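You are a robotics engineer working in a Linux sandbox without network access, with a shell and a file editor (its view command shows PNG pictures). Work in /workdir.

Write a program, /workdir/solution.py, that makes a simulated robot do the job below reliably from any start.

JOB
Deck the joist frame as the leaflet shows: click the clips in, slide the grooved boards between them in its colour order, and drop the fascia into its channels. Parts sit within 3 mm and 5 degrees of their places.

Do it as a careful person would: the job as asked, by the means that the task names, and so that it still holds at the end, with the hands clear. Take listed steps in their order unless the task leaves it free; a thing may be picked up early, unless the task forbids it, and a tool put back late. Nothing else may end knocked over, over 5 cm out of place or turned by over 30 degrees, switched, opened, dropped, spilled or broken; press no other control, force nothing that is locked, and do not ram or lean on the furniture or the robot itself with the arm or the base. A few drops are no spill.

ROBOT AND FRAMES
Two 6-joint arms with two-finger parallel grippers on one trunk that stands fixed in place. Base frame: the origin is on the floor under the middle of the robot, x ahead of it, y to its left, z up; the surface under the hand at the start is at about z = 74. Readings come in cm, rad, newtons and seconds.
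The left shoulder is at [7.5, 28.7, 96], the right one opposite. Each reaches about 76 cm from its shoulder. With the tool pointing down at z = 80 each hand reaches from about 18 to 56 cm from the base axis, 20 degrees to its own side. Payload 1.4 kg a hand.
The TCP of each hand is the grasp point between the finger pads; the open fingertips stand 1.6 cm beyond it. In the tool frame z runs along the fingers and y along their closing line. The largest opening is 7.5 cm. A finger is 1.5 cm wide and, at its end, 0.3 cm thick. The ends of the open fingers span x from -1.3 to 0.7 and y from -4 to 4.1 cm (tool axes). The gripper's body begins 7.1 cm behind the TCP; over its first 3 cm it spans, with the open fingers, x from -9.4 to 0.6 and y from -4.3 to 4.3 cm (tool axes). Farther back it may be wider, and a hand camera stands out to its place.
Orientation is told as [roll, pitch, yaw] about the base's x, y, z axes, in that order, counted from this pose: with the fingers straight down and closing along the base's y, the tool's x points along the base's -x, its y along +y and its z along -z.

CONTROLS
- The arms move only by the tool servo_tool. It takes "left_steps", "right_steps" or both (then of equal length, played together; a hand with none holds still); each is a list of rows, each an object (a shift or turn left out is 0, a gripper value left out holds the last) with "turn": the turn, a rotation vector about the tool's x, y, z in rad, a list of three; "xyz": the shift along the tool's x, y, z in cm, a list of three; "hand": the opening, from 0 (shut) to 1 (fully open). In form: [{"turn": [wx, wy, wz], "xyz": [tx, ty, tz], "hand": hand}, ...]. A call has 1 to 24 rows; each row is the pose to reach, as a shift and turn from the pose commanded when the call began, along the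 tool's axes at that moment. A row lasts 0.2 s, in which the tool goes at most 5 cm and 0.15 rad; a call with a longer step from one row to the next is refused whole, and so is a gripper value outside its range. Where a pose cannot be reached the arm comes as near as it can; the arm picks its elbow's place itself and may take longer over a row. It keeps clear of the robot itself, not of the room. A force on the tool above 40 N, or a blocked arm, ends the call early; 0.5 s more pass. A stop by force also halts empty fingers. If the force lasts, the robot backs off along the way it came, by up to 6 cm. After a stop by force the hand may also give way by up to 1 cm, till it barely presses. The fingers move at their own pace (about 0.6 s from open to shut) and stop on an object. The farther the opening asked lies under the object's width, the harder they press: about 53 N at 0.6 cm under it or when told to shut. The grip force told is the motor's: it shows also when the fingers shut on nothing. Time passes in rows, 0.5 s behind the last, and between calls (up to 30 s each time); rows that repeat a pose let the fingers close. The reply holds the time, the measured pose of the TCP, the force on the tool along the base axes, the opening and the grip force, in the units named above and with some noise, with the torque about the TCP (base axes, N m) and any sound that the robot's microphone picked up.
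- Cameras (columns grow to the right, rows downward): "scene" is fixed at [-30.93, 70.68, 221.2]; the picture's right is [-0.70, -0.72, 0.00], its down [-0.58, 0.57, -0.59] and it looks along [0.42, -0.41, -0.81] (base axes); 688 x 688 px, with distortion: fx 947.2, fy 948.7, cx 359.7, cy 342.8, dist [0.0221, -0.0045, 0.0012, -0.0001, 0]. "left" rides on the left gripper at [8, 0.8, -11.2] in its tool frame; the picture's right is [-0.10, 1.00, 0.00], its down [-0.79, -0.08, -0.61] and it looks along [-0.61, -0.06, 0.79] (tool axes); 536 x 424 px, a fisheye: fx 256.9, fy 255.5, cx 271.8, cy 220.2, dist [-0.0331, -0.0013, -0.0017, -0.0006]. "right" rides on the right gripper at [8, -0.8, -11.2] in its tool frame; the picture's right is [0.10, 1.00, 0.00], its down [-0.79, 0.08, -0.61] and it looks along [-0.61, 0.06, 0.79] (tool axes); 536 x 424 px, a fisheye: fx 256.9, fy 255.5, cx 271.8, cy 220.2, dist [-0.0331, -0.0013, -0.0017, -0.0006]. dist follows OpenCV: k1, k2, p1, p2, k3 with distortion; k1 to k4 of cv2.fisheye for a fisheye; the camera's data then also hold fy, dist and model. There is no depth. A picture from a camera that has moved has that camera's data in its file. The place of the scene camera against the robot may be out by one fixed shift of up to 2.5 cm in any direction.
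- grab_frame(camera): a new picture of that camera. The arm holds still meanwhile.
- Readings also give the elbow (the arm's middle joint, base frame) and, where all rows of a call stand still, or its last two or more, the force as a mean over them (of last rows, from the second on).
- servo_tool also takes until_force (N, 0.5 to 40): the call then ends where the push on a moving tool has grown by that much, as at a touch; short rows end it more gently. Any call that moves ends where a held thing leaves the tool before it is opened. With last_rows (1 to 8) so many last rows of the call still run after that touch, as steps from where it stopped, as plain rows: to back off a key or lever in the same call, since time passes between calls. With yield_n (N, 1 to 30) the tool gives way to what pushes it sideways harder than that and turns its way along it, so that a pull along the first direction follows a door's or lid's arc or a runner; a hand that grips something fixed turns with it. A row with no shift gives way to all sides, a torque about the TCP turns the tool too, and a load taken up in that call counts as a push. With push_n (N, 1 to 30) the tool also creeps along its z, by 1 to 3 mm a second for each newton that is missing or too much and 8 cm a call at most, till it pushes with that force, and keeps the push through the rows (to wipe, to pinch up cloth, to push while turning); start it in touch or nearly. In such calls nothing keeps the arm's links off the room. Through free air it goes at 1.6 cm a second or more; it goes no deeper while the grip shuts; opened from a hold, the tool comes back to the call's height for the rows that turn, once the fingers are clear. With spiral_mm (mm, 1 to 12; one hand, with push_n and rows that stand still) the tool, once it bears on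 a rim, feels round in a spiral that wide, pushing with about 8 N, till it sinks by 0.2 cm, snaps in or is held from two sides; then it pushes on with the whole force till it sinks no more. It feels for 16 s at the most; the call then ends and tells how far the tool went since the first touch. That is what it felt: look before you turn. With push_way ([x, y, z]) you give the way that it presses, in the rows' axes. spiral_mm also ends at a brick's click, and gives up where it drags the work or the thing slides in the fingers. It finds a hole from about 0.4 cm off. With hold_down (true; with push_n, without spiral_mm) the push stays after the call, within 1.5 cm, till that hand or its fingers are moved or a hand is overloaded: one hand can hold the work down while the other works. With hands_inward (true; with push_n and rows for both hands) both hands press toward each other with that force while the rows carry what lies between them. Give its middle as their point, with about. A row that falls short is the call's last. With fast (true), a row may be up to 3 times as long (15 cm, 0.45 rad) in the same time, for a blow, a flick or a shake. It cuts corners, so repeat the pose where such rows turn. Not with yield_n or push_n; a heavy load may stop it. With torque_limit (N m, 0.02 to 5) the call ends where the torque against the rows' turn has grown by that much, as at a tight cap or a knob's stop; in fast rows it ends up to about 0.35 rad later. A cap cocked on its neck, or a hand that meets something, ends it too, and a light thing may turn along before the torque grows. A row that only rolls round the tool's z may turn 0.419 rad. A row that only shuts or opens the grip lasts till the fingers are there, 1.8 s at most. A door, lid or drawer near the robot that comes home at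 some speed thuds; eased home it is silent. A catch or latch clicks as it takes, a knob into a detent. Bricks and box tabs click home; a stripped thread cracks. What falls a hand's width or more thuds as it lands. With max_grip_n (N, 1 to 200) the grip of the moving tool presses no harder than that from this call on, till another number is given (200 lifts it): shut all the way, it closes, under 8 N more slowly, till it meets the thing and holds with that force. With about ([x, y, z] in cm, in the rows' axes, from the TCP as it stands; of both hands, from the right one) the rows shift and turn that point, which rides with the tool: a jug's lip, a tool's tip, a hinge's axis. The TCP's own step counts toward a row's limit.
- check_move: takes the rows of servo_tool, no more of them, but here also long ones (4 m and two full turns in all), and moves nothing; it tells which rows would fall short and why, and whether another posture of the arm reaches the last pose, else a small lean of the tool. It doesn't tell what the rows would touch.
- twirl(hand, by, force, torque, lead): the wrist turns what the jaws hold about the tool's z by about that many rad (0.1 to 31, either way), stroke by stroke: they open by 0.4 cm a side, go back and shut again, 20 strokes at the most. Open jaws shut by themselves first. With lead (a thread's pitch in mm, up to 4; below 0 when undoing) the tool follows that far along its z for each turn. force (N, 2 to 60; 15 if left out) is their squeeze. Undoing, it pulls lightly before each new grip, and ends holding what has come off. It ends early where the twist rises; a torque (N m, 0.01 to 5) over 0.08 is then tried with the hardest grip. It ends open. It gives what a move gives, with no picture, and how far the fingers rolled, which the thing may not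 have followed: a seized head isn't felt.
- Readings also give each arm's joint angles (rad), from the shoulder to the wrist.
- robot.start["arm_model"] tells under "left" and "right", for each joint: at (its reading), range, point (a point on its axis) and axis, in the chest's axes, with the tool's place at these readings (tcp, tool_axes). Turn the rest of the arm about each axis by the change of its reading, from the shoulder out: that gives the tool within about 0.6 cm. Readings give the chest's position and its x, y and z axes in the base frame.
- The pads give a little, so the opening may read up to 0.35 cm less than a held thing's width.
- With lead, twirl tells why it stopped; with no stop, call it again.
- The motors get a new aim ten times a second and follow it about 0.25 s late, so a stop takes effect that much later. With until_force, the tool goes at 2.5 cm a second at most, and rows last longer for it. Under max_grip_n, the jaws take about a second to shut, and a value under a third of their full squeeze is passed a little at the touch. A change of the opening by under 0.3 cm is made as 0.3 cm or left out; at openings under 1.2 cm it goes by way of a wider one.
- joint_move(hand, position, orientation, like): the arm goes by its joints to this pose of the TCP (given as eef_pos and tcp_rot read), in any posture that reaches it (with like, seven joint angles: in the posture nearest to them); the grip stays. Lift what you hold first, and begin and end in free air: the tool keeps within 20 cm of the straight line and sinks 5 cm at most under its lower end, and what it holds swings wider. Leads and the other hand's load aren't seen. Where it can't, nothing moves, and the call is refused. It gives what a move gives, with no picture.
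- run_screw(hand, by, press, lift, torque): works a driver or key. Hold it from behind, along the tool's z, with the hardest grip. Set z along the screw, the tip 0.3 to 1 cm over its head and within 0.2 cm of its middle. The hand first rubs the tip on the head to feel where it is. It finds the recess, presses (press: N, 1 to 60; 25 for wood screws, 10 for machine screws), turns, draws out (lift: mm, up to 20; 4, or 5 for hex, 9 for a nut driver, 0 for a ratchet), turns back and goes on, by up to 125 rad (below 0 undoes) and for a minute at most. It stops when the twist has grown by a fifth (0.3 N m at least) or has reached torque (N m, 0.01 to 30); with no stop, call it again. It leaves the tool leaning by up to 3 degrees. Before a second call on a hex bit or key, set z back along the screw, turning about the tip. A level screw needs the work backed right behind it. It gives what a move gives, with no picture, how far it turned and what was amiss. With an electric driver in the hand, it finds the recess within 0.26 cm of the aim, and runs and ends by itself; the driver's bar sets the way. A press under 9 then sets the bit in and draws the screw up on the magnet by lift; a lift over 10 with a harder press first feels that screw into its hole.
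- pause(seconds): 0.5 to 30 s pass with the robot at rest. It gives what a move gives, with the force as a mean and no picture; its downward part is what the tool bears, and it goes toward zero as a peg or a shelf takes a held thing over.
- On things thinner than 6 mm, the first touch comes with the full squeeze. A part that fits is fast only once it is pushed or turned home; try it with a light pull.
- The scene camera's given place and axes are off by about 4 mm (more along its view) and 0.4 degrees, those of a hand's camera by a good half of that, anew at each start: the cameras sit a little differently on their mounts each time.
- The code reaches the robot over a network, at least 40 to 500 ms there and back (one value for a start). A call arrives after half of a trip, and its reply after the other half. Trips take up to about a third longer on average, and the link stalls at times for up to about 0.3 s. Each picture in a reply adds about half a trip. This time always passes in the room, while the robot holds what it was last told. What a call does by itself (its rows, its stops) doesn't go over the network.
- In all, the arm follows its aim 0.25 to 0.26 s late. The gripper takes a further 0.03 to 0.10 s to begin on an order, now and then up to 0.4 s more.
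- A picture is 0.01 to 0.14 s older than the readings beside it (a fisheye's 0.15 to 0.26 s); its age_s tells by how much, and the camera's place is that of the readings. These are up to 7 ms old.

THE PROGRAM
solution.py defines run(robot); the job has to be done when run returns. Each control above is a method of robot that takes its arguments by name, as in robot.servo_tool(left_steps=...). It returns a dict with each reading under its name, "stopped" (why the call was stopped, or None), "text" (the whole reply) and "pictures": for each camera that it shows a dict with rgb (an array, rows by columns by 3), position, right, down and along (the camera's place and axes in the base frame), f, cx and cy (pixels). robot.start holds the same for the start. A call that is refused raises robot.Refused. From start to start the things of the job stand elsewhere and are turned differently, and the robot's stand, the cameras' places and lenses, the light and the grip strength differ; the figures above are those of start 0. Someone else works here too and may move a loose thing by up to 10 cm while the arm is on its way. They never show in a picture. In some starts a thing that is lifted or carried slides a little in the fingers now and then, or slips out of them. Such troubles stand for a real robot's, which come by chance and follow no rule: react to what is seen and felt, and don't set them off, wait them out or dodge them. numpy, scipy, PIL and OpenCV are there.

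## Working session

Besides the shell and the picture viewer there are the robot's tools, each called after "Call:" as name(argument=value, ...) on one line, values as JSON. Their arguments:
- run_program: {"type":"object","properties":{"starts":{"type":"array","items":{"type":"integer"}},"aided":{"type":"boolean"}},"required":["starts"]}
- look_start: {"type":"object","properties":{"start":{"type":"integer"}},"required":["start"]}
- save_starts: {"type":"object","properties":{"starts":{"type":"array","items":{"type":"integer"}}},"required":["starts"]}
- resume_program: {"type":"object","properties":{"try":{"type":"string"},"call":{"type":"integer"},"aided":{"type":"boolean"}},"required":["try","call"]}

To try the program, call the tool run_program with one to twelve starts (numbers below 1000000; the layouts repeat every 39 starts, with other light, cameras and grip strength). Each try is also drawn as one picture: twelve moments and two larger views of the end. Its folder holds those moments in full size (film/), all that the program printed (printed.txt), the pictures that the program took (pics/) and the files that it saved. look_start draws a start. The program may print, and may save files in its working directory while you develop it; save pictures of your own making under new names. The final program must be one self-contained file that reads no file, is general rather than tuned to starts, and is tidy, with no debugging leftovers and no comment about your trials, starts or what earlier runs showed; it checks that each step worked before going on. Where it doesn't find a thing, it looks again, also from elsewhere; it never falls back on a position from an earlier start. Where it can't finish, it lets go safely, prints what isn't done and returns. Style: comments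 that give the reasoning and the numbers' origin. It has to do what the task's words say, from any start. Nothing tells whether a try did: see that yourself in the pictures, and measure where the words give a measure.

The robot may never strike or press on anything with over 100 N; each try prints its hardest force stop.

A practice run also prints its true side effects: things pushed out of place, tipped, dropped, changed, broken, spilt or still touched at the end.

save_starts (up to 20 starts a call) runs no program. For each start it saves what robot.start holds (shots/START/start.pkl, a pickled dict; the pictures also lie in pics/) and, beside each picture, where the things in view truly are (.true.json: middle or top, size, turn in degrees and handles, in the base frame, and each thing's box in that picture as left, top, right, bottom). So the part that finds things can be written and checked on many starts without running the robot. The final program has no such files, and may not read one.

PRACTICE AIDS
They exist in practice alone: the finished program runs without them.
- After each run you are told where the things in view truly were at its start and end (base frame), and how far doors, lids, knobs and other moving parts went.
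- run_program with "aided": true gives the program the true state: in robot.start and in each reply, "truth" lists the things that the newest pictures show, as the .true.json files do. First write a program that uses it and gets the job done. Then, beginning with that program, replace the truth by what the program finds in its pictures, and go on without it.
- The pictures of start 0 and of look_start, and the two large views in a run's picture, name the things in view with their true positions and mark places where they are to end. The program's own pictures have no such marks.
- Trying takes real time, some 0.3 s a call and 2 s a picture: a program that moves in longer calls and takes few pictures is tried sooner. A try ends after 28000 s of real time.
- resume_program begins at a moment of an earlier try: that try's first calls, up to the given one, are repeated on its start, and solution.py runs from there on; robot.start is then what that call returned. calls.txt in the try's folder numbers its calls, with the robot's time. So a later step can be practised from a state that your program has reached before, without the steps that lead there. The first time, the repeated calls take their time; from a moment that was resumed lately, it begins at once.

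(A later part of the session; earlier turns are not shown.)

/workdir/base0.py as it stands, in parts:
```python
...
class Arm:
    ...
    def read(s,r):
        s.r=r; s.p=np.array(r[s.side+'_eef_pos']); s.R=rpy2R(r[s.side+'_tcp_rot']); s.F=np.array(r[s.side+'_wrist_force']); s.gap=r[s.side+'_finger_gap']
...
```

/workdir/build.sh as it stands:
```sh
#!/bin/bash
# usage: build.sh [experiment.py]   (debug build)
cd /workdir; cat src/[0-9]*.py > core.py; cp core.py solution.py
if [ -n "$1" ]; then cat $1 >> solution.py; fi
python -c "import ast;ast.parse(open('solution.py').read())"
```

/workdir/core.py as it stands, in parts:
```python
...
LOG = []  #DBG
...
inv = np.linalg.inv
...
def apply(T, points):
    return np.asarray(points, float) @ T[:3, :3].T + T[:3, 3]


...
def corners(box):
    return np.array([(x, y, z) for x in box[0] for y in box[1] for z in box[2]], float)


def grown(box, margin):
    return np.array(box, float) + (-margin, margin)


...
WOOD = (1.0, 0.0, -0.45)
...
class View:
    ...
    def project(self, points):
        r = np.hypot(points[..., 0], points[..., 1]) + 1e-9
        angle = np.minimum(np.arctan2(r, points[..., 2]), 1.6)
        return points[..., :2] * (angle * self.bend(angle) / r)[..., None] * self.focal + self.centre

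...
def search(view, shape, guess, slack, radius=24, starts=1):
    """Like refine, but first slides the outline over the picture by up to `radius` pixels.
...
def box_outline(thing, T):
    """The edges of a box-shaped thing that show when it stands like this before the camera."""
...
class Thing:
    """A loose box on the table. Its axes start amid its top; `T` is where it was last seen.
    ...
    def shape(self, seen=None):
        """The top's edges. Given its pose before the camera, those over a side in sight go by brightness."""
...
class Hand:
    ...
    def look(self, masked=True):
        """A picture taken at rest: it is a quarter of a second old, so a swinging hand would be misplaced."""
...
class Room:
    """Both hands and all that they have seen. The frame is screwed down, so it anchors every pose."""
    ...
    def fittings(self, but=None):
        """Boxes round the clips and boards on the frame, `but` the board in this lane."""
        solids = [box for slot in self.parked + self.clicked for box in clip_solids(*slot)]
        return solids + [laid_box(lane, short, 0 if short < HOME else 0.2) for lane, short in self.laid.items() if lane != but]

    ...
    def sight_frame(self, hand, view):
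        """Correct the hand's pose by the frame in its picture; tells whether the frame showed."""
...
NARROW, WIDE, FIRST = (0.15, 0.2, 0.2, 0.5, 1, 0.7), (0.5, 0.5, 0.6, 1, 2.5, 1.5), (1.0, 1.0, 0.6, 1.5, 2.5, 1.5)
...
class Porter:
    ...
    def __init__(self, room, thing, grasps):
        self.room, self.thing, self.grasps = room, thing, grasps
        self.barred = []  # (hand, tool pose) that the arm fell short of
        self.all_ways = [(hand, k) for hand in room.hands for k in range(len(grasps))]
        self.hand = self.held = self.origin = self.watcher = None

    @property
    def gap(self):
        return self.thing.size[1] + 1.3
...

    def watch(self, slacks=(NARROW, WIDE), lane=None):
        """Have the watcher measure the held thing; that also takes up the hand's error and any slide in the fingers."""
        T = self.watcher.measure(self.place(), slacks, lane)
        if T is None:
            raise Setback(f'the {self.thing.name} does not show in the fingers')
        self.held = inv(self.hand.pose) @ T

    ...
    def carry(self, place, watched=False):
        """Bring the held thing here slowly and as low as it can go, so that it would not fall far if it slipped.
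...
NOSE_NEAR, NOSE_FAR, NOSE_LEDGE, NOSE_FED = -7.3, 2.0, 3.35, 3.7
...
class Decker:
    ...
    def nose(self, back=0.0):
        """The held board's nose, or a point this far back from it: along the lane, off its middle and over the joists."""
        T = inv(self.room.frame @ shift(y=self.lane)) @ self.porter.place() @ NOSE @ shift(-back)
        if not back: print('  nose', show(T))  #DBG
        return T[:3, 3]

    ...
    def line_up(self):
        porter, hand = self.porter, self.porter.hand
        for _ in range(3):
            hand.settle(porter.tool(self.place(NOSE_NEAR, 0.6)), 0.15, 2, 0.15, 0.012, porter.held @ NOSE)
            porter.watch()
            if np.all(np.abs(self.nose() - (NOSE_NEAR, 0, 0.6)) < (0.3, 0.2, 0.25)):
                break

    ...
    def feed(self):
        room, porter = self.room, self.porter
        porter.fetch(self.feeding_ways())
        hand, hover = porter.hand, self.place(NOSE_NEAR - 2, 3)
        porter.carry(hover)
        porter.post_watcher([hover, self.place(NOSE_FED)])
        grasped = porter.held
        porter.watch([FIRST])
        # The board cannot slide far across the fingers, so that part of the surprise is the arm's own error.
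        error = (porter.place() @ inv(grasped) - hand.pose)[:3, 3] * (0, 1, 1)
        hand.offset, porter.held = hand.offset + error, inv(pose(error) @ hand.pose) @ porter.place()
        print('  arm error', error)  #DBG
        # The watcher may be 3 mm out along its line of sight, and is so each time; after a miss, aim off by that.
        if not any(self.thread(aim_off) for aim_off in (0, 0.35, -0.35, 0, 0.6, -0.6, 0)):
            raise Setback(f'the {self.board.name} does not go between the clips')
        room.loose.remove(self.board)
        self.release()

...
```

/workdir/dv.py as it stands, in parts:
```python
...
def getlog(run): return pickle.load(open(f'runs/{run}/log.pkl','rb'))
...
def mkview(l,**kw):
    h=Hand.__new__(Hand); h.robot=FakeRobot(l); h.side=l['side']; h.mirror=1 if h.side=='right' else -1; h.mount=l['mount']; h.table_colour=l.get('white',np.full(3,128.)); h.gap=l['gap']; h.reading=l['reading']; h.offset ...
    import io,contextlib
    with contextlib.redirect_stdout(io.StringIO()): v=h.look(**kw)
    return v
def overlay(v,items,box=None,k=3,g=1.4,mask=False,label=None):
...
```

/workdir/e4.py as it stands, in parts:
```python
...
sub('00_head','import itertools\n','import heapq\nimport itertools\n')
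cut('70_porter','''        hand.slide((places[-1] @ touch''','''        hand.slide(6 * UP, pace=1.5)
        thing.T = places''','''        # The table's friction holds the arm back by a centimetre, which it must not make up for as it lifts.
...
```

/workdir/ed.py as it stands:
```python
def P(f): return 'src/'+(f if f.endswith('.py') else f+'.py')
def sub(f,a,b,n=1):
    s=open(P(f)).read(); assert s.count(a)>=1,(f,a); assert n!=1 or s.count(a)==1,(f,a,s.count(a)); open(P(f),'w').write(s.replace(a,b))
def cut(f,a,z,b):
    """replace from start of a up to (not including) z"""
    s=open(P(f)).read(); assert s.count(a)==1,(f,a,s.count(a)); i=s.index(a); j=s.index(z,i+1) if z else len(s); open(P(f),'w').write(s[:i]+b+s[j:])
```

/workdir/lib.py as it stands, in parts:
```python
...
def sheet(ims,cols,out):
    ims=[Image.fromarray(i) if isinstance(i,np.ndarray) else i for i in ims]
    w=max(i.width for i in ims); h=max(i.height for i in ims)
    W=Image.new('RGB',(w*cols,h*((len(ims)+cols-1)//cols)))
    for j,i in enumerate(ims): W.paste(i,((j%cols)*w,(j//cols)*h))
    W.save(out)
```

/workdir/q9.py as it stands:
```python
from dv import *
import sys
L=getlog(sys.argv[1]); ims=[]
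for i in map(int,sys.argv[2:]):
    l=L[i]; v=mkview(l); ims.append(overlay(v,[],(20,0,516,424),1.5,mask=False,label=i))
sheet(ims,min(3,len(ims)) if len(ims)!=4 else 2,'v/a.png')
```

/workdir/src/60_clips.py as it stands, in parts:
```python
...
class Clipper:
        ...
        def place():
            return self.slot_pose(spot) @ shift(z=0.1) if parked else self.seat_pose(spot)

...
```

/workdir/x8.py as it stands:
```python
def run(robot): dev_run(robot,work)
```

```bash
cd /workdir && for r in 046 047 048 049 050 051 052 053 054; do for d in runs/${r}_start*; do [ -f $d/trace.txt ] && echo -n "$(basename $d | sed 's/_start/:/'):$(grep -c '^! back out' $d/trace.txt)/$(grep -c '^!.*heard: pop' $d/trace.txt) "; done; echo; done; sed -n 110,190p src/30_parts.py
```

```text
046:57:0/0 
047:57:0/0 
048:3:0/0 048:47:0/0 048:57:0/0 048:70:0/0 
049:3:0/0 049:66:0/0 049:70:0/0 049:78:0/0 
050:200:1/0 050:201:1/0 050:202:0/0 050:203:0/0 050:204:0/0 050:205:0/0 050:206:1/0 050:207:1/0 050:208:0/0 050:209:3/1 050:210:0/0 050:211:0/0 
051:212:0/0 051:213:0/0 051:214:3/3 051:215:0/0 051:216:0/0 051:217:0/0 051:218:2/1 051:219:0/0 051:220:2/1 051:221:0/0 051:222:0/0 051:223:0/0 
052:224:2/0 052:225:0/0 052:226:0/0 052:227:0/0 052:228:2/0 052:229:0/0 052:230:0/0 052:231:0/0 052:232:0/0 052:233:0/0 052:234:0/0 052:235:2/0 
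053:226:0/0 053:236:0/0 053:237:0/0 053:238:0/0 053:239:1/0 053:240:0/0 053:241:1/0 053:242:0/0 053:243:0/0 053:244:0/0 053:245:1/0 053:246:2/0 

    def shape(self, seen=None):
        """The top's edges. Given its pose before the camera, those over a side in sight go by brightness."""
        edges, half = [], np.array([self.size[0] / 2, self.size[1] / 2, 0])
        for axis in (0, 1):
            run = half * np.eye(3)[1 - axis]
            for out in (np.eye(3)[axis], -np.eye(3)[axis]):
                edges.append((half * out - run, half * out + run, -out, max(6, int(3 * self.size[1 - axis]))))
        shape = Shape(edges, self.tint, self.solids)
        if seen is not None:
            ways = inv(seen)[:3, 3] - shape.points
            # The side's height as an angle; 0.008 rad are two pixels.
            shape.tints[self.size[2] * (ways * -shape.bright).sum(1) / (ways ** 2).sum(1) > 0.008] = LIGHT
        return shape

    def likeness(self, colours):
        # The arms' shadows can halve the brightness, but leave the hue alone.
        own = np.exp(-0.5 * norm((shade(colours) - self.colour) / (0.6, self.spread, self.spread), axis=-1) ** 2)
        return np.maximum(own, blackness(colours)) if self.seats else own

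    def cues(self):
        """Colours to expect: its own on its top, and black amid each clip."""
        points = self.shape().points
        cues = [(self.likeness, np.vstack([0.4 * points, 0.8 * points]))]
        return cues + [(blackness, np.array([(x, y, CLIP_TOP / 2) for x, y in self.seats]))] * bool(self.seats)

    def shows(self, view, fit):
        """Whether a fit has most of the outline in sight, on edges and round the right colours."""
        ratings = []
        for rate, spots in self.cues():
            spots = apply(fit.T, spots)
            pixels = view.project(spots[view.shows(spots)])
            ratings.append(np.quantile(rate(sample(view.colour, pixels)), 0.7) if len(pixels) else 0)
        print(f'   {self.name} {fit.share:.2f}/{fit.count} like', np.array(ratings))  #DBG
        return fit.count > 0.55 * len(self.shape().points) and fit.share > 0.75 and min(ratings) > 0.3


# Outline of the open right gripper as its camera sees it (tool axes; the left one is its mirror
# image): per finger the pad's far edge and the outer edge, each from the tip back.
FINGER_OUTLINES = {
    -1: ([(0.26, -3.78, 1.79), (-1.15, -3.75, 1.04), (-4.47, -3.92, -2.98)],
         [(0.58, -4.02, 1.59), (0.60, -4.50, -1.19), (0.52, -6.12, -4.90), (0.35, -6.27, -6.10)]),
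    1: ([(0.33, 3.82, 1.73), (-0.75, 3.74, 1.39), (-5.04, 3.97, -3.61)],
        [(0.64, 4.01, 1.44), (0.64, 4.48, -1.20), (0.65, 6.28, -5.55)])}
FULL_GAP = 7.5
FINGERTIP = shift(0.6, 0, 1.6)  # its corner on the camera's side, the lowest point of a leaning finger
POINT = shift(0.26, 0, 1.79)    # that of an upright one


def finger_lines(mirror, gap):
    """Per finger: its side (+-1 along the tool's y) and both outlines at this opening."""
    for side, lines in FINGER_OUTLINES.items():
        closing = (0, side * (gap - FULL_GAP) / 2, 0)
        yield side * mirror, [(np.array(line) + closing) * (1, mirror, 1) for line in lines]


def hand_hull(mirror, gap):
    """Balls (centre in tool axes, radius) round the camera, its bracket, the wrist, the fingers and the body."""
    balls = [(8.8, -0.7 * mirror, -12.3, 2.0), (4, 0, -13, 1.0), (0, 0, -21, 4.5)]
    for s in (-1, 1):
        balls += [(x, s * (gap / 2 + r), z, r) for x, z, r in ((0, 1.3, 0.15), (0.2, -1.2, 0.4), (-2.6, -1.2, 0.4),
                                                               (0, -3.5, 0.8), (-0.6, -5.5, 1.2), (-6, -5.5, 1.2))]
        balls.append((-8.4, s * 3.3, -8, 1.2))
    return np.array(balls)


def hand_boxes(gap):
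    """Boxes (tool axes) round the fingers' ends, their roots, the body, the wrist and the camera."""
    tips, roots = gap / 2 + 0.9, gap / 2 + 2.6
    return [((-3.4, 0.9), (-tips, tips), (-1.3, 1.9)), ((-6.5, 0.9), (-roots, roots), (-7, -1.3)),
            ((-9.6, 2), (-5, 5), (-10.5, -6.5)), ((-6, 6), (-6, 6), (-28, -10.5)), ((0, 10.3), (-2.3, 2.3), (-14, -10.6))]


def finger_shape(mirror, gap):
    edges = []
    for side, lines in finger_lines(mirror, gap):
        for line, bright in zip(lines, (-side, side)):
            for a, b in zip(line, line[1:]):
                edges.append((a + 0.1 * (b - a), b - 0.1 * (b - a), (0, bright, 0), 8))
    return Shape(edges, LIGHT)
```

```bash
cd /workdir && grep -n "def track" -A32 src/20_vision.py && grep -n "def between_pads" -A10 src/*.py && grep -n "porter.watch\|\.watch(" src/*.py
```

```text
268:def track(view, thing, guess, slack):
269-    """Fit a box against any background: its edges are where its own hue gives way to any other colour.
270-
271-    Poses are drawn from the slack, then ever closer round the best ones, and the last are refined.
272-    """
273-    def own(shades):
274-        # The hue of its top, give or take 0.2. On its sides that deepens, and the wood's glow makes it yellower.
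275-        off = shades[..., 1:] - np.clip(shades[..., 1:], thing.colour[1:], 2.5 * thing.colour[1:] + (0, 0.5))
276-        return np.exp(-(norm(off, axis=-1) / 0.27) ** 4)
277-
278-    spread, draw = np.r_[slack[:3], np.radians(slack[3:])], np.random.default_rng(0).normal
279-    shape, best = box_outline(thing, guess), np.zeros((1, 6))
280-    _, normals, seen = shape.outline(view, guess)
281-    blocked = ~seen & view.sees(view.project(apply(guess, shape.points)))
282-    for scale, width, keep in ((1, 4, 40), (0.4, 3, 20), (0.2, 2.5, 10), (0.1, 2, 4)):
283-        shades = cv2.GaussianBlur(shade(view.colour), (0, 0), width / 3)
284-        tries = np.vstack([best, np.resize(best, (2000, 6)) + scale * draw(size=(2000, 6))])
285-        moves = tries * spread
286-        pixels = view.project(apply(guess, shape.points @ turned(moves[:, 3:]).transpose(0, 2, 1) + moves[:, None, :3]))
287-        inside, outside = (sample(shades, pixels + way * normals) for way in (width, -width))
288-        steps = np.tanh(norm((inside - outside) * HUE_WEIGHTS, axis=-1) / 0.2) * own(inside)
289-        # A sample out of sight counts like a doubtful edge, and a far-fetched pose has to be clearly better.
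290-        merit = np.where(view.sees(pixels) & ~blocked, steps, 0.5).mean(1)
291-        best = tries[np.argsort(0.004 * (tries ** 2).sum(1) - merit)[:keep]]
292-    fits = []
293-    for move in best * spread:
294-        T = nudged(guess, move)
295-        for reaches in ((3, 2), (2, 2)):
296-            shape = box_outline(thing, T)
297-            pixels, normals, _ = shape.outline(view, T)
298-            inside, outside = (sample(view.colour, pixels + way * normals) for way in (2.5, -2.5))
299-            change = inside - outside
300-            change = 3 * change - 2 * change.mean(1, keepdims=True)  # hue counts threefold: grain and shadows leave it alone
src/60_clips.py:17:def between_pads(T):
src/60_clips.py-18-    """A held thing's pose in tool axes as the pads leave it: centred, and turned about the closing line only."""
src/60_clips.py-19-    return shift(T[0, 3], 0, T[2, 3]) @ spin(pitch=np.degrees(np.arctan2(T[0, 2], T[2, 2])))
src/60_clips.py-20-
src/60_clips.py-21-
src/60_clips.py-22-def facing_away(T):
src/60_clips.py-23-    """Of a symmetric thing's two headings, the one that points away from the robot."""
src/60_clips.py-24-    return T @ spin(yaw=180) if T[0, 0] < 0 else T
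src/60_clips.py-25-
src/60_clips.py-26-
src/60_clips.py-27-class Clipper:
src/75_boards.py:75:            porter.watch()
src/75_boards.py:96:        porter.watch()
src/75_boards.py:113:            porter.watch(lane=self.lane)
src/75_boards.py:140:            porter.watch(lane=self.lane)
src/75_boards.py:178:        porter.watch([FIRST])
src/75_boards.py:193:        T = self.porter.watcher.measure(self.place(STOP_X - room.laid[self.lane]), slacks, self.lane)
src/75_boards.py:276:            self.porter.watcher.take_post()
src/80_fascia.py:61:            porter.watch()
src/80_fascia.py:66:            porter.watch()
src/80_fascia.py:80:                porter.watch()
src/80_fascia.py:88:            porter.watch()
src/80_fascia.py:93:        return self.porter.watcher.measure(self.place(), [(0.1, 0.1, 0.2, 0.5, 0.5, 0.3), (0.1, 0.1, 1.2, 0.5, 3, 0.3)])
src/80_fascia.py:109:        porter.watch([FIRST])
src/80_fascia.py:127:                porter.watcher.take_post(self.place())
```

```bash
cd /workdir && python - <<'P'
from ed import *
sub('70_porter','''        self.hand = self.held = self.origin = self.watcher = None

''','''        self.hand = self.held = self.origin = self.watcher = None
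        self.roll_known = False

''')
sub('70_porter','''    def watch(self, slacks=(NARROW, WIDE), lane=None):
        """Have the watcher measure the held thing; that also takes up the hand's error and any slide in the fingers."""
''','''    def take_bearings(self):
        """From the side, a roll looks much like a shift along the line of sight, so the watcher may have it 2 degrees out.

        The pads hold the thing square, though, and the hand's own sight of the frame tells how they stand.
        """
        view = self.hand.look()
        view.blocks = [(inv(self.hand.camera) @ self.place(), [grown(self.thing.box, 0.6)])]
        LOG[-1].update(blocks=view.blocks, guess=self.place(), frame=self.room.frame, fittings=self.room.fittings(), laid=dict(self.room.laid))  #DBG
        self.roll_known = self.room.sight_frame(self.hand, view)
        print('  BEARINGS', self.roll_known)  #DBG

    def watch(self, slacks=(NARROW, WIDE), lane=None):
        """Have the watcher measure the held thing; that also takes up the hand's error and any slide in the fingers."""
        if self.roll_known:
            slacks = [(*slack[:3], 0.1, *slack[4:]) for slack in slacks]
''')
sub('75_boards','''        porter.carry(hover)
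''','''        porter.carry(hover)
        porter.take_bearings()
''')
sub('75_boards','''            if np.all(np.abs(self.nose() - (NOSE_NEAR, 0, 0.6)) < (0.3, 0.2, 0.25)):
''','''            print('  TRUTH', [(t['centre'], t['tilt'], t['foot_top_z']) for t in getattr(hand.robot, 'truth', None) or [] if self.board.name.split()[0] in t['name']])  #DBG
            if np.all(np.abs(self.nose() - (NOSE_NEAR, 0, 0.6)) < (0.3, 0.2, 0.25)):
''')
P
./build.sh x8.py && echo ok
```

```text
ok
```

Call:
run_program(starts=[255,250,248,214,209,220], aided=true)

```text
start 255: the program ran to its end; ended at 688 s after 371 calls; force stops 0; side effects: none; picture: runs/063_start255/film.png
truly, at the start (base frame, cm): grey grooved board middle [56.7, 18.4, 75.2], turned -86.0 degrees; beige grooved board middle [61.2, 28.4, 75.2], turned -83.0 degrees; red grooved board middle [31.5, 12.5, 75.2], turned 18.0 degrees; white fascia board middle [34.9, -20.6, 77.7], turned -62.0 degrees; black deck clip middle [52.5, -29.8, 76.6], turned -116.0 degrees; black deck clip middle [50.8, -33.2, 76.6], turned -116.0 degrees; black deck clip middle [49.1, -36.6, 76.6], turned -116.0 degrees; black deck clip middle [47.4, -40.0, 76.6], turned -116.0 degrees; black deck clip middle [57.0, -32.0, 76.6], turned -116.0 degrees; black deck clip middle [55.3, -35.4, 76.6], turned -116.0 degrees; black deck clip middle [53.6, -38.8, 76.6], turned -116.0 degrees; black deck clip middle [51.9, -42.2, 76.6], turned -116.0 degrees; folded blue t-shirt middle [39.8, -70.2, 77.1], turned -89.0 degrees; folded blue t-shirt middle [40.1, -69.8, 75.0], turned -91.0 degrees; clip holder middle [52.2, -36.0, 75.0], turned -116.0 degrees
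truly, at the end (base frame, cm): grey grooved board middle [48.3, 1.5, 80.2], turned -90.0 degrees; beige grooved board middle [48.2, -5.0, 80.2], turned -90.0 degrees; red grooved board middle [48.3, -11.3, 80.2], turned -90.0 degrees; white fascia board middle [38.7, -5.0, 77.7], turned 90.0 degrees; black deck clip middle [53.2, -1.8, 79.6], turned -90.0 degrees; black deck clip middle [53.2, 4.6, 79.6], turned -91.0 degrees; black deck clip middle [53.2, -14.6, 79.6], turned -90.0 degrees; black deck clip middle [43.2, 4.6, 79.6], turned -90.0 degrees; black deck clip middle [43.2, -1.8, 79.6], turned -90.0 degrees; black deck clip middle [43.2, -8.2, 79.6], turned -90.0 degrees; black deck clip middle [43.2, -14.6, 79.6], turned -90.0 degrees; orange border piece middle [42.2, 43.9, 75.1], turned -1.0 degrees; clip holder middle [51.3, -35.8, 75.0], turned -116.0 degrees; brown border piece middle [42.2, 50.5, 75.1], turned 1.0 degrees; orange border piece middle [58.2, 43.9, 75.1], turned -1.0 degrees; brown border piece middle [42.2, 57.1, 75.1], turned 1.0 degrees
! back out beige board [-6.05 -0.25 -0.1 ]
! back out beige board [-6.23 -0.04  1.17]
! []
 109 pics 964s

start 250: the program ran to its end; ended at 687 s after 368 calls; force stops 0; side effects: none; picture: runs/063_start250/film.png
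truly, at the start (base frame, cm): grey grooved board middle [65.9, 17.6, 75.2], turned -80.0 degrees; beige grooved board middle [57.1, 28.8, 75.2], turned -91.0 degrees; red grooved board middle [36.0, 13.6, 75.2], turned 161.0 degrees; white fascia board middle [32.4, -34.8, 77.7], turned -88.0 degrees; black deck clip middle [41.5, -30.0, 76.6], turned -56.0 degrees; black deck clip middle [43.7, -33.2, 76.6], turned -56.0 degrees; black deck clip middle [45.8, -36.3, 76.6], turned -56.0 degrees; black deck clip middle [47.9, -39.5, 76.6], turned -56.0 degrees; black deck clip middle [45.7, -27.2, 76.6], turned -56.0 degrees; black deck clip middle [47.8, -30.4, 76.6], turned -56.0 degrees; black deck clip middle [49.9, -33.5, 76.6], turned -56.0 degrees; black deck clip middle [52.1, -36.7, 76.6], turned -56.0 degrees; folded blue t-shirt middle [44.7, -70.2, 77.1], turned -89.0 degrees; folded blue t-shirt middle [45.0, -69.8, 75.0], turned -91.0 degrees; clip holder middle [46.8, -33.3, 75.0], turned -56.0 degrees
truly, at the end (base frame, cm): grey grooved board middle [53.2, 1.4, 80.2], turned -90.0 degrees; beige grooved board middle [53.3, -5.0, 80.2], turned -90.0 degrees; red grooved board middle [53.3, -11.4, 80.2], turned 90.0 degrees; white fascia board middle [43.7, -5.0, 77.7], turned 90.0 degrees; black deck clip middle [58.2, -1.8, 79.6], turned -91.0 degrees; black deck clip middle [58.2, -8.2, 79.6], turned -90.0 degrees; black deck clip middle [58.2, -14.6, 79.6], turned -90.0 degrees; black deck clip middle [48.2, 4.6, 79.6], turned -91.0 degrees; black deck clip middle [48.2, -1.8, 79.6], turned -90.0 degrees; black deck clip middle [48.2, -8.2, 79.6], turned -90.0 degrees; black deck clip middle [58.2, 4.6, 79.6], turned -92.0 degrees; black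 deck clip middle [48.2, -14.6, 79.6], turned -90.0 degrees; clip holder middle [46.3, -33.3, 75.0], turned -55.0 degrees; orange border piece middle [47.2, 43.9, 75.1], turned -1.0 degrees; brown border piece middle [47.2, 50.5, 75.1], turned 1.0 degrees; brown border piece middle [47.2, 57.1, 75.1], turned 1.0 degrees
! rim
! rim
! rim
! []
 112 pics 917s

start 248: the program ran to its end; ended at 1131 s after 538 calls; force stops 0; side effects: none; picture: runs/063_start248/film.png
truly, at the start (base frame, cm): grey grooved board middle [45.2, 26.1, 75.2], turned -90.0 degrees; beige grooved board middle [57.8, 35.4, 75.2], turned -102.0 degrees; red grooved board middle [27.1, 19.8, 75.2], turned 11.0 degrees; white fascia board middle [20.4, -14.8, 77.7], turned -87.0 degrees; black deck clip middle [40.1, -14.4, 76.6], turned -104.0 degrees; black deck clip middle [39.2, -18.1, 76.6], turned -104.0 degrees; black deck clip middle [38.3, -21.8, 76.6], turned -104.0 degrees; black deck clip middle [37.4, -25.5, 76.6], turned -104.0 degrees; black deck clip middle [44.9, -15.6, 76.6], turned -104.0 degrees; black deck clip middle [44.0, -19.3, 76.6], turned -104.0 degrees; black deck clip middle [43.1, -23.0, 76.6], turned -104.0 degrees; black deck clip middle [42.3, -26.7, 76.6], turned -104.0 degrees; clip holder middle [41.2, -20.5, 75.0], turned -104.0 degrees; folded blue t-shirt middle [34.7, -60.2, 77.1], turned -89.0 degrees
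truly, at the end (base frame, cm): grey grooved board middle [43.2, 11.4, 80.2], turned -90.0 degrees; beige grooved board middle [43.2, 5.0, 80.2], turned -90.0 degrees; red grooved board middle [43.3, -1.4, 80.2], turned 90.0 degrees; white fascia board middle [33.8, 5.0, 77.7], turned -90.0 degrees; black deck clip middle [48.2, 14.6, 79.6], turned -90.0 degrees; black deck clip middle [48.2, 8.2, 79.6], turned -90.0 degrees; black deck clip middle [48.2, 1.8, 79.6], turned -89.0 degrees; black deck clip middle [48.2, -4.6, 79.6], turned -90.0 degrees; black deck clip middle [38.2, 14.6, 79.6], turned -90.0 degrees; black deck clip middle [38.2, 8.2, 79.6], turned -90.0 degrees; black deck clip middle [38.2, 1.8, 79.6], turned -90.0 degrees; black deck clip middle [38.2, -4.6, 79.6], turned -90.0 degrees; clip holder middle [40.6, -20.5, 75.0], turned -104.0 degrees; orange border piece middle [37.2, 53.9, 75.1], turned -1.0 degrees; folded blue t-shirt middle [34.7, -60.2, 77.1], turned -89.0 degrees; folded blue t-shirt middle [35.0, -59.8, 75.0], turned -91.0 degrees
! 627.3 609.9 what the left hand held has slipped out
! 753.1 756.7 what the right hand held has slipped out
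! 945.6 931.1 the fascia has fallen over
! 989.9 983.5 the left arm was stopped on its way
! 1004.9 1011.6 the right arm was stopped on its way
! []
 160 pics 1154s

start 214: the program ran to its end; ended at 1056 s after 566 calls; force stops 0; side effects: none; picture: runs/063_start214/film.png
truly, at the start (base frame, cm): grey grooved board middle [56.6, 25.5, 75.2], turned -94.0 degrees; beige grooved board middle [56.0, 36.5, 75.2], turned -108.0 degrees; red grooved board middle [38.2, 28.1, 75.2], turned 22.0 degrees; white fascia board middle [43.2, -25.7, 77.7], turned -98.0 degrees; black deck clip middle [51.1, -16.4, 76.6], turned -69.0 degrees; black deck clip middle [52.5, -20.0, 76.6], turned -69.0 degrees; black deck clip middle [53.8, -23.5, 76.6], turned -69.0 degrees; black deck clip middle [55.2, -27.1, 76.6], turned -69.0 degrees; black deck clip middle [55.7, -14.6, 76.6], turned -69.0 degrees; black deck clip middle [57.1, -18.2, 76.6], turned -69.0 degrees; black deck clip middle [58.5, -21.7, 76.6], turned -69.0 degrees; black deck clip middle [59.9, -25.2, 76.6], turned -69.0 degrees; folded blue t-shirt middle [44.8, -60.2, 77.1], turned -89.0 degrees; folded blue t-shirt middle [45.1, -59.8, 75.0], turned -91.0 degrees
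truly, at the end (base frame, cm): grey grooved board middle [53.3, 11.4, 80.2], turned -90.0 degrees; beige grooved board middle [53.3, 5.0, 80.2], turned -90.0 degrees; red grooved board middle [53.3, -1.4, 80.2], turned 90.0 degrees; white fascia board middle [43.7, 5.1, 77.7], turned -90.0 degrees; black deck clip middle [48.2, -4.6, 79.6], turned -90.0 degrees; black deck clip middle [48.2, 1.8, 79.6], turned -88.0 degrees; black deck clip middle [58.2, 14.6, 79.6], turned -90.0 degrees; black deck clip middle [58.2, 8.2, 79.6], turned -89.0 degrees; black deck clip middle [58.2, -4.6, 79.6], turned -90.0 degrees; black deck clip middle [48.2, 14.6, 79.6], turned -90.0 degrees; black deck clip middle [48.2, 8.2, 79.6], turned -90.0 degrees; black deck clip middle [58.2, 1.8, 79.6], turned -91.0 degrees; clip holder middle [55.0, -20.8, 75.0], turned -69.0 degrees; orange border piece middle [47.2, 53.9, 75.1], turned -1.0 degrees; folded blue t-shirt middle [44.8, -60.2, 77.1], turned -89.0 degrees
! rim
! rim
! rim
! back out beige board [-6.09 -0.27 -0.39]
! back out beige board [-4.09  0.12 -0.56]
! 704.7 ['heard: pop']
! 704.7 671.4 a clip has come unclicked
! []
 170 pics 1209s

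start 209: the program ran to its end; ended at 812 s after 361 calls; force stops 0; side effects: none; picture: runs/063_start209/film.png
truly, at the start (base frame, cm): grey grooved board middle [45.2, 26.1, 75.2], turned -90.0 degrees; beige grooved board middle [57.8, 35.4, 75.2], turned -102.0 degrees; red grooved board middle [27.1, 19.8, 75.2], turned 11.0 degrees; white fascia board middle [20.4, -14.8, 77.7], turned -87.0 degrees; black deck clip middle [40.1, -14.4, 76.6], turned -104.0 degrees; black deck clip middle [39.2, -18.1, 76.6], turned -104.0 degrees; black deck clip middle [38.3, -21.8, 76.6], turned -104.0 degrees; black deck clip middle [37.4, -25.5, 76.6], turned -104.0 degrees; black deck clip middle [44.9, -15.6, 76.6], turned -104.0 degrees; black deck clip middle [44.0, -19.3, 76.6], turned -104.0 degrees; black deck clip middle [43.1, -23.0, 76.6], turned -104.0 degrees; black deck clip middle [42.3, -26.7, 76.6], turned -104.0 degrees; clip holder middle [41.2, -20.5, 75.0], turned -104.0 degrees
truly, at the end (base frame, cm): grey grooved board middle [43.2, 11.4, 80.2], turned -91.0 degrees; beige grooved board middle [43.2, 5.0, 80.2], turned -91.0 degrees; red grooved board middle [43.2, -1.4, 80.2], turned 89.0 degrees; white fascia board middle [33.8, 5.0, 77.7], turned -90.0 degrees; black deck clip middle [48.2, 14.6, 79.6], turned -89.0 degrees; black deck clip middle [48.2, 8.2, 79.6], turned -91.0 degrees; black deck clip middle [48.2, 1.8, 79.6], turned -90.0 degrees; black deck clip middle [48.2, -4.6, 79.6], turned -90.0 degrees; black deck clip middle [38.2, 14.6, 79.6], turned -90.0 degrees; black deck clip middle [38.2, 8.2, 79.6], turned -90.0 degrees; black deck clip middle [38.2, 1.8, 79.6], turned -90.0 degrees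; black deck clip middle [38.2, -4.6, 79.6], turned -90.0 degrees; clip holder middle [40.4, -20.7, 75.0], turned -104.0 degrees; orange border piece middle [37.2, 53.9, 75.1], turned -1.0 degrees; folded blue t-shirt middle [34.7, -60.2, 77.1], turned -89.0 degrees; folded blue t-shirt middle [35.0, -59.8, 75.0], turned -91.0 degrees
! rim
! []
 110 pics 1007s

start 220: the program ran to its end; ended at 862 s after 450 calls; force stops 0; side effects: none; picture: runs/063_start220/film.png
truly, at the start (base frame, cm): grey grooved board middle [61.4, 23.9, 75.2], turned -89.0 degrees; beige grooved board middle [55.1, 34.8, 75.2], turned -87.0 degrees; red grooved board middle [41.1, 27.0, 75.2], turned 7.0 degrees; white fascia board middle [35.8, -16.3, 77.7], turned -85.0 degrees; black deck clip middle [48.5, -24.9, 76.6], turned -79.0 degrees; black deck clip middle [49.2, -28.7, 76.6], turned -79.0 degrees; black deck clip middle [49.9, -32.4, 76.6], turned -79.0 degrees; black deck clip middle [50.6, -36.1, 76.6], turned -79.0 degrees; black deck clip middle [53.4, -24.0, 76.6], turned -79.0 degrees; black deck clip middle [54.1, -27.7, 76.6], turned -79.0 degrees; black deck clip middle [54.8, -31.5, 76.6], turned -79.0 degrees; black deck clip middle [55.5, -35.2, 76.6], turned -79.0 degrees; folded blue t-shirt middle [44.8, -65.2, 77.1], turned -89.0 degrees; folded blue t-shirt middle [45.1, -64.8, 75.0], turned -91.0 degrees; clip holder middle [52.0, -30.1, 75.0], turned -79.0 degrees
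truly, at the end (base frame, cm): grey grooved board middle [53.3, 6.4, 80.2], turned -90.0 degrees; beige grooved board middle [53.3, 0.0, 80.2], turned -90.0 degrees; red grooved board middle [53.2, -6.4, 80.2], turned -90.0 degrees; white fascia board middle [43.7, 0.1, 77.7], turned -90.0 degrees; black deck clip middle [58.2, 9.6, 79.6], turned -90.0 degrees; black deck clip middle [58.2, 3.2, 79.6], turned -91.0 degrees; black deck clip middle [58.2, -3.2, 79.6], turned -91.0 degrees; black deck clip middle [58.2, -9.6, 79.6], turned -91.0 degrees; black deck clip middle [48.2, 3.2, 79.6], turned -90.0 degrees; black deck clip middle [48.2, 9.6, 79.6], turned -91.0 degrees; black deck clip middle [48.2, -3.2, 79.6], turned -90.0 degrees; black deck clip middle [48.2, -9.6, 79.6], turned -90.0 degrees; clip holder middle [51.4, -30.1, 75.0], turned -78.0 degrees; orange border piece middle [47.2, 48.9, 75.1], turned -1.0 degrees; brown border piece middle [47.2, 55.5, 75.1], turned 1.0 degrees
! guide in 4.939265126058503 0.2639359964764756
! 531.3 528.0 the beige board is not where it was
! push again 0.2820871832658618
! ledge caught [3.14 0.01 0.05]
! []
 137 pics 1083s
```

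```bash
cd /workdir && for d in runs/063_start*; do echo $d; python - $d <<'P'
import sys,re
tr=open(sys.argv[1]+'/trace.txt').read().split('\n')
for n,l in enumerate(tr):
    if 'BEARINGS' in l:
        out=[tr[n-2].strip(), tr[n-1].strip()[:20]+' '+tr[n-1].split('twist')[-1]]
        for m in range(n+1,min(n+14,len(tr))):
            if 'watch' in tr[m]: out.append('first '+tr[m].strip()[6:]); break
        t=[]
        for m in range(n+1,len(tr)):
            if 'BEARINGS' in tr[m]: break
            if 'TRUTH' in tr[m] and 'centre' not in tr[m]:
                g=re.search(r'\], (\d+), \[([\d.]+), ([\d.]+)\]',tr[m])
                est=re.findall(r'\[([^\]]*)\]',tr[m+1])
                if g and len(est)>1: t.append(f"T{g[1]}/{float(g[3])-float(g[2])-2.5:.1f} e({','.join(est[1].split()[:2])})")
        print('  ',' | '.join(out)); print('        ',' '.join(t[:5]))
P
done
```

```text
runs/063_start209
   pic 56 left | frame 0.48/21 BAD of  [-0.93 -2.54 -0.23] | first 0.90/144 off [-0.06 -0.59 -0.08] [-1.23 -0.05 -1.21]
         T1/0.4 e(-0.07,0.51)
   pic 70 left | frame 0.00/0 BAD off  [-0.41 -2.58 -0.41] | first 1.00/99 off [-0.29 -0.7  -0.29] [-0.77  1.08 -0.2 ]
         T1/0.2 e(-0.16,-0.01) T1/0.3 e(0.24,0.23)
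   pic 85 left | frame 1.00/19 BAD of  [-1.39 -2.39 -0.44] | first 0.93/116 off [-0.41 -0.51 -0.39] [-0.19  1.02  0.1 ]
         T1/0.2 e(-0.24,0.22)
runs/063_start214
   pic 94 left | frame 0.43/21 BAD of  [-0.26  2.04  1.49] | first 0.93/141 off [0.3  0.43 0.14] [ 2.41 -0.13  0.5 ]
         T1/0.4 e(0.13,-0.68) T1/0.1 e(-0.39,-0.16)
   pic 109 left | frame 1.00/1 BAD off  [-0.65  2.01  1.32] | first 0.86/126 off [0.47 0.44 0.25] [2.93 0.51 1.04]
         T2/0.5 e(0.51,-0.43) T3/0.9 e(0.05,-1.87) T2/0.7 e(0.02,-0.8)
   pic 133 left | frame 0.00/0 BAD off  [-0.7   1.99  1.48] | first 0.92/141 off [ 0.36  0.87 -0.  ] [ 2.69 -1.14  0.38]
         T1/0.2 e(0.58,-0.03) T1/0.2 e(0.75,0.04)
   pic 148 left | frame 1.00/22 BAD of  [-0.38  2.47  1.46] | first 0.95/150 off [ 0.55  0.64 -0.3 ] [2.35 1.1  1.08]
         T1/0.2 e(0.11,-0.41)
runs/063_start220
   pic 63 left | frame 0.89/9 BAD off  [-0.37 -0.52 -0.95] | first 0.94/142 off [0.13 0.05 0.2 ] [ 0.21 -0.1  -0.41]
         T1/0.2 e(0.54,0.47) T1/0.2 e(0.36,-0.)
   pic 84 left | frame 0.00/0 BAD off  [-0.31 -0.59 -1.02] | first 0.96/112 off [-0.09 -0.13 -0.13] [1.2  1.06 1.25]
         T1/0.2 e(0.57,-0.06)
   pic 102 right | frame 0.38/13 BAD of  [-2.59  1.01 -0.08] | first 0.97/86 off [-0.2  -0.46  0.24] [ 0.14  0.99 -0.69]
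         T1/0.2 e(0.07,-0.34) T1/0.2 e(-0.08,-0.45)
runs/063_start248
   pic 64 left | frame 0.50/22 BAD of  [-0.97 -3.02 -0.4 ] | first 0.84/148 off [ 0.43 -0.34 -0.2 ] [-0.88 -1.17 -2.09]
         T2/0.7 e(-0.05,0.26)
   pic 80 left | frame 0.00/0 BAD off  [-0.22 -2.39 -0.6 ] | first 0.99/106 off [-0.35 -0.62 -0.33] [-0.65  0.89  0.66]
         T1/0.4 e(0.04,0.52)
   pic 97 left | frame 1.00/25 BAD of  [-1.54 -3.01 -0.71] | first 0.94/127 off [-0.44 -0.42 -0.32] [0.77 0.91 0.05]
         T1/0.3 e(0.08,0.64)
runs/063_start250
   pic 61 left | frame 0.26/27 BAD of  [ 0.22 -1.56  2.07] | first 0.95/147 off [-0.05 -0.36  0.02] [-0.37 -0.44 -0.36]
         T1/0.1 e(0.21,-0.52) T0/0.1 e(0.63,0.04) T1/0.1 e(0.14,-0.3)
   pic 77 left | frame 1.00/3 BAD off  [ 0.12 -1.28  1.68] | first 0.96/145 off [-0.19 -0.21 -0.43] [-0.27  0.11  0.56]
         T1/0.1 e(0.4,-0.39)
   pic 91 right | frame 0.75/4 BAD off  [-1.85 -1.39 -1.09] | first 0.96/80 off [-0.21  0.07  0.24] [-0.68 -1.65  1.26]
         T2/0.6 e(-0.34,0.09)
runs/063_start255
   pic 51 left | frame 1.00/10 BAD of  [1.06 1.33 0.66] | first 0.87/99 off [ 0.56  0.64 -0.28] [ 1.31 -2.03  0.95]
         T1/0.3 e(-0.07,-0.18)
   pic 65 left | frame 0.00/0 BAD off  [-0.02  1.54  0.54] | first 0.94/118 off [ 0.64  0.74 -0.25] [ 3.04 -0.78  0.83]
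         T1/0.4 e(1.05,-0.36) T2/0.5 e(0.21,-0.92) T2/0.4 e(-0.42,-0.56) T2/0.3 e(0.07,-0.61)
   pic 87 right | frame 0.33/15 BAD of  [-1.7   0.15 -0.79] | first 0.94/95 off [-0.33  0.09  0.21] [-0.5   0.56 -0.76]
         T1/0.2 e(-0.15,-0.15)
```

```bash
cd /workdir && python q9.py 063_start255 51 65 87
```

```text
(no output)
```

View /workdir/v/a.png

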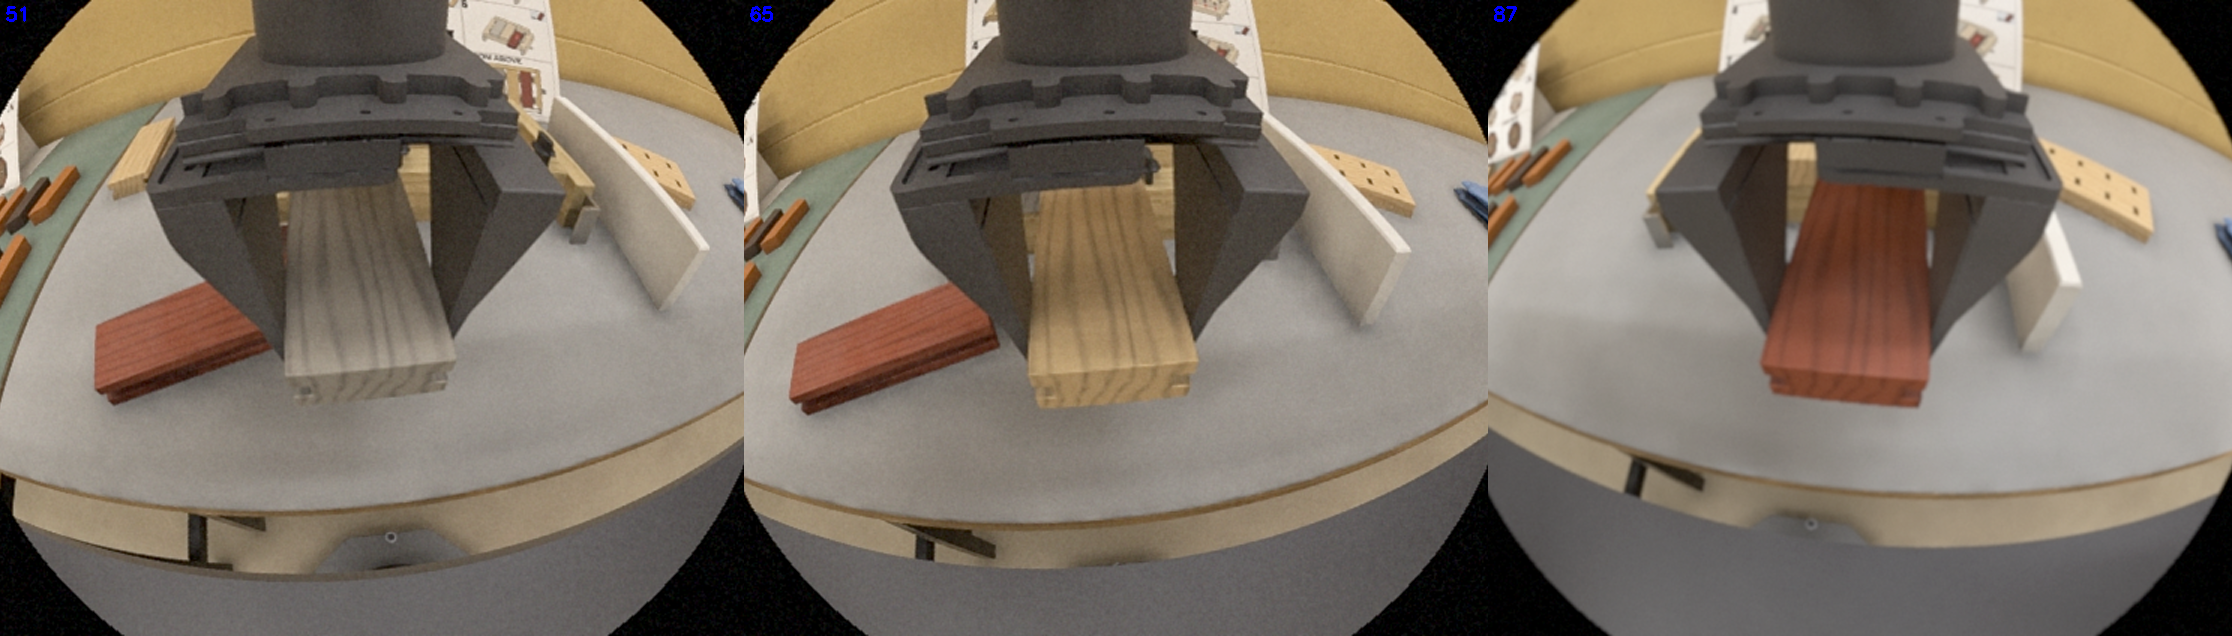

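```bash
cd /workdir && sed -n 236,344p src/20_vision.py; cat q16.py
```

```text
        for kind, slope in enumerate(slopes):
            own = seen & (kinds.ravel() == kind)
            merit += np.tanh((sample(slope, pixels[own] + slides[:, None]) * normals[own]).sum(2) / 0.04).sum(1)
        pixels = pixels[seen]
        slide = slides[np.argmax(merit * (1 - 0.1 * (slides ** 2).sum(1) / radius ** 2))]
        before, after = view.rays(pixels.mean(0)), view.rays(pixels.mean(0) + slide)
        T = pose((after - before) * norm(apply(T, shape.points[seen].mean(0)))) @ T
        fits.append(refine(view, shape, guess, slack, (8, 6, 4, 3, 2, 2), T))
    return max(fits, key=Fit.hits, default=Fit(guess, 0.0, 0))


def box_outline(thing, T):
    """The edges of a box-shaped thing that show when it stands like this before the camera."""
    size, groove = thing.size, thing.groove
    half, axes, edges = np.array(size) / 2 - thing.inset, np.eye(3), []
    middle = -size[2] / 2 * axes[2]
    eye = inv(T)[:3, 3] - middle
    for a, b, c in ((0, 1, 2), (0, 2, 1), (1, 2, 0)):
        for sa, sb in ((1, 1), (1, -1), (-1, 1), (-1, -1)):
            spot, run = sa * half[a] * axes[a] + sb * half[b] * axes[b], (half[c] - 0.15) * axes[c]
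            way = eye - spot
            # How wide the two faces look (rad; below 0 when turned away). One of under 4 px blurs into its edge.
            widths = np.array([sa * way[a] * size[b], sb * way[b] * size[a]]) / (way @ way)
            if widths.max() > 0 and not 0 < widths.min() < 0.015:
                inward = np.cross(run, way) / norm(np.cross(run, way))
                edges.append((middle + spot - run, middle + spot + run, inward * np.sign(-inward @ spot), int(np.clip(4 * size[c], 6, 45))))
    if (abs(eye[1]) - half[1]) * size[2] / (eye @ eye) > 0.03:
        side, end = np.sign(eye[1]) * half[1], half[0] - 0.15
        edges += [((-end, side, z), (end, side, z), (0, 0, lip), 25) for z, lip in zip(groove, (-1, 1))]
    return Shape(edges, LIGHT)


def track(view, thing, guess, slack):
    """Fit a box against any background: its edges are where its own hue gives way to any other colour.

    Poses are drawn from the slack, then ever closer round the best ones, and the last are refined.
    """
    def own(shades):
        # The hue of its top, give or take 0.2. On its sides that deepens, and the wood's glow makes it yellower.
        off = shades[..., 1:] - np.clip(shades[..., 1:], thing.colour[1:], 2.5 * thing.colour[1:] + (0, 0.5))
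        return np.exp(-(norm(off, axis=-1) / 0.27) ** 4)

    spread, draw = np.r_[slack[:3], np.radians(slack[3:])], np.random.default_rng(0).normal
    shape, best = box_outline(thing, guess), np.zeros((1, 6))
    _, normals, seen = shape.outline(view, guess)
    blocked = ~seen & view.sees(view.project(apply(guess, shape.points)))
    for scale, width, keep in ((1, 4, 40), (0.4, 3, 20), (0.2, 2.5, 10), (0.1, 2, 4)):
        shades = cv2.GaussianBlur(shade(view.colour), (0, 0), width / 3)
        tries = np.vstack([best, np.resize(best, (2000, 6)) + scale * draw(size=(2000, 6))])
        moves = tries * spread
        pixels = view.project(apply(guess, shape.points @ turned(moves[:, 3:]).transpose(0, 2, 1) + moves[:, None, :3]))
        inside, outside = (sample(shades, pixels + way * normals) for way in (width, -width))
        steps = np.tanh(norm((inside - outside) * HUE_WEIGHTS, axis=-1) / 0.2) * own(inside)
        # A sample out of sight counts like a doubtful edge, and a far-fetched pose has to be clearly better.
        merit = np.where(view.sees(pixels) & ~blocked, steps, 0.5).mean(1)
        best = tries[np.argsort(0.004 * (tries ** 2).sum(1) - merit)[:keep]]
    fits = []
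    for move in best * spread:
        T = nudged(guess, move)
        for reaches in ((3, 2), (2, 2)):
            shape = box_outline(thing, T)
            pixels, normals, _ = shape.outline(view, T)
            inside, outside = (sample(view.colour, pixels + way * normals) for way in (2.5, -2.5))
            change = inside - outside
            change = 3 * change - 2 * change.mean(1, keepdims=True)  # hue counts threefold: grain and shadows leave it alone
            distinct = (norm((shade(inside) - shade(outside)) * HUE_WEIGHTS, axis=1) > 0.05) & (own(shade(inside)) > 0.3)
            shape.tints = distinct[:, None] * change / (norm(change, axis=1, keepdims=True) + 1e-9)
            fit = refine(view, shape, guess, slack, reaches, T)
            T = fit.T
        fits.append(fit)
    return max(fits, key=Fit.hits)


def sweep(view, camera, height, shape, yaws, cues=(), keep=1):
    """Level poses anywhere on the table at which the shape's top edges show best, with their merits.

    A cue is a rating of colours, and points at one height on the thing whose colours it should rate highly.
    """
    top, seen = view.from_above(view.mix(shape.tint), camera, height)
    top = cv2.GaussianBlur(top, (0, 0), 1.0)
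    slope = np.dstack(np.gradient(top)) / (np.abs(top)[..., None] + 25)
    slope *= (cv2.erode(seen.astype(np.uint8), np.ones((3, 3))) / (norm(slope, axis=2) + 0.03))[..., None]
    on_top = np.abs(shape.points[:, 2]) < 0.01
    points, inward = shape.points[on_top], shape.bright[on_top]
    reach = int(norm(points, axis=1).max() / CELL) + 2

    def summed(image, spots, weights):
        kernel = np.zeros((2 * reach + 1, 2 * reach + 1), np.float32)
        np.add.at(kernel, tuple(np.round(spots[:, :2] / CELL).astype(int).T + reach), weights)
        return cv2.filter2D(image.astype(np.float32), -1, kernel, borderType=cv2.BORDER_CONSTANT) / len(spots)

    cues = [(np.multiply(*view.from_above(rate(view.colour).astype(np.float32), camera, height + spots[0, 2])), spots)
            for rate, spots in cues]
    merits = []
    for yaw in yaws:
        T, merit = spin(yaw=yaw), 0
        for axis in (0, 1):
            merit += summed(slope @ T[:2, axis], apply(T, points), inward[:, axis])
        for ratings, spots in cues:
            merit = np.maximum(merit, 0) * summed(ratings, apply(T, spots), 1)
        merits.append(merit)
    best, which, found = np.max(merits, 0), np.argmax(merits, 0), []
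    for _ in range(keep):
        cell = np.unravel_index(best.argmax(), best.shape)
        found.append((best[cell], shift(*GRID[cell], height) @ spin(yaw=yaws[which[cell]])))
        best[norm(GRID - GRID[cell], axis=2) < 2] = -1
    return found


from dv import *
import sys
# q16 run idx... : crops round the matched clip, with truth tilt
ims=[]; L=getlog(sys.argv[1]); k=int(sys.argv[2])
for i in map(int,sys.argv[3:]):
    l=L[i]; v=mkview(l); cam=l.get('camera',l['pose']@l['mount'])
    im=cv2.resize((255*(v.rgb/255.)**(1/1.6)).astype(np.uint8),None,fx=2,fy=2,interpolation=cv2.INTER_CUBIC); px=np.array([268,212])
    for T,_ in l.get('fits',[])[:1]:
        px=v.project(apply(inv(cam),T[:3,3])).astype(int)
        for part in CLIP_PARTS: cv2.polylines(im,[cv2.convexHull((2*v.project(apply(inv(cam)@T@inv(WAIST),part))+.5).astype(np.int32))],True,(0,255,255),1)
    im=np.pad(im,((600,600),(600,600),(0,0)))[2*px[1]+600-k:2*px[1]+600+k,2*px[0]+600-k:2*px[0]+600+k][::-1,::-1].copy()
    tr=[t for t in l['truth'] if t['name']=='black deck clip' and min(abs(t['centre'][2]-z) for z in (76.6,79.6))+t['tilt']>.3]
    cv2.putText(im,f'{i} '+' '.join('%.0f/%.1f'%(t['tilt'],t['centre'][2]) for t in tr),(2,12),0,.45,(255,0,0),1); ims.append(im)
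sheet(ims,1400//(2*k),'v/a.png')
```

```bash
cd /workdir && cat > q26.py <<'P'
from dv import *
import sys
# q26 run idx... : the watcher's fit on a held board
L=getlog(sys.argv[1]); ims=[]
room=Room.__new__(Room)
for i in map(int,sys.argv[2:]):
    l=L[i]; v=mkview(l); v.blocks=l['blocks']
    th=Thing(l['name'],l['size'],WOOD,(0.15,0.18,0.37))
    sh=box_outline(th,l['held']); px=v.project(apply(l['held'],corners(th.box)))
    c=np.clip(px.mean(0),(90,70),(446,354))
    box=(c[0]-90,c[1]-70,c[0]+90,c[1]+70)
    ims+=[overlay(v,[],box,4,label=i),overlay(v,[(sh,l['held'])],box,4)]
sheet(ims,2,'v/a.png')
P
python q26.py 063_start255 68 && cp v/a.png v/b.png && python q26.py 063_start214 113 && python -c "
from PIL import Image; import numpy as np
a,b=[np.array(Image.open(f'v/{n}.png')) for n in 'ba']; w=min(a.shape[1],b.shape[1]); Image.fromarray(np.vstack([a[:,:w],b[:,:w]])).save('v/a.png')"
```

```text
(no output)
```

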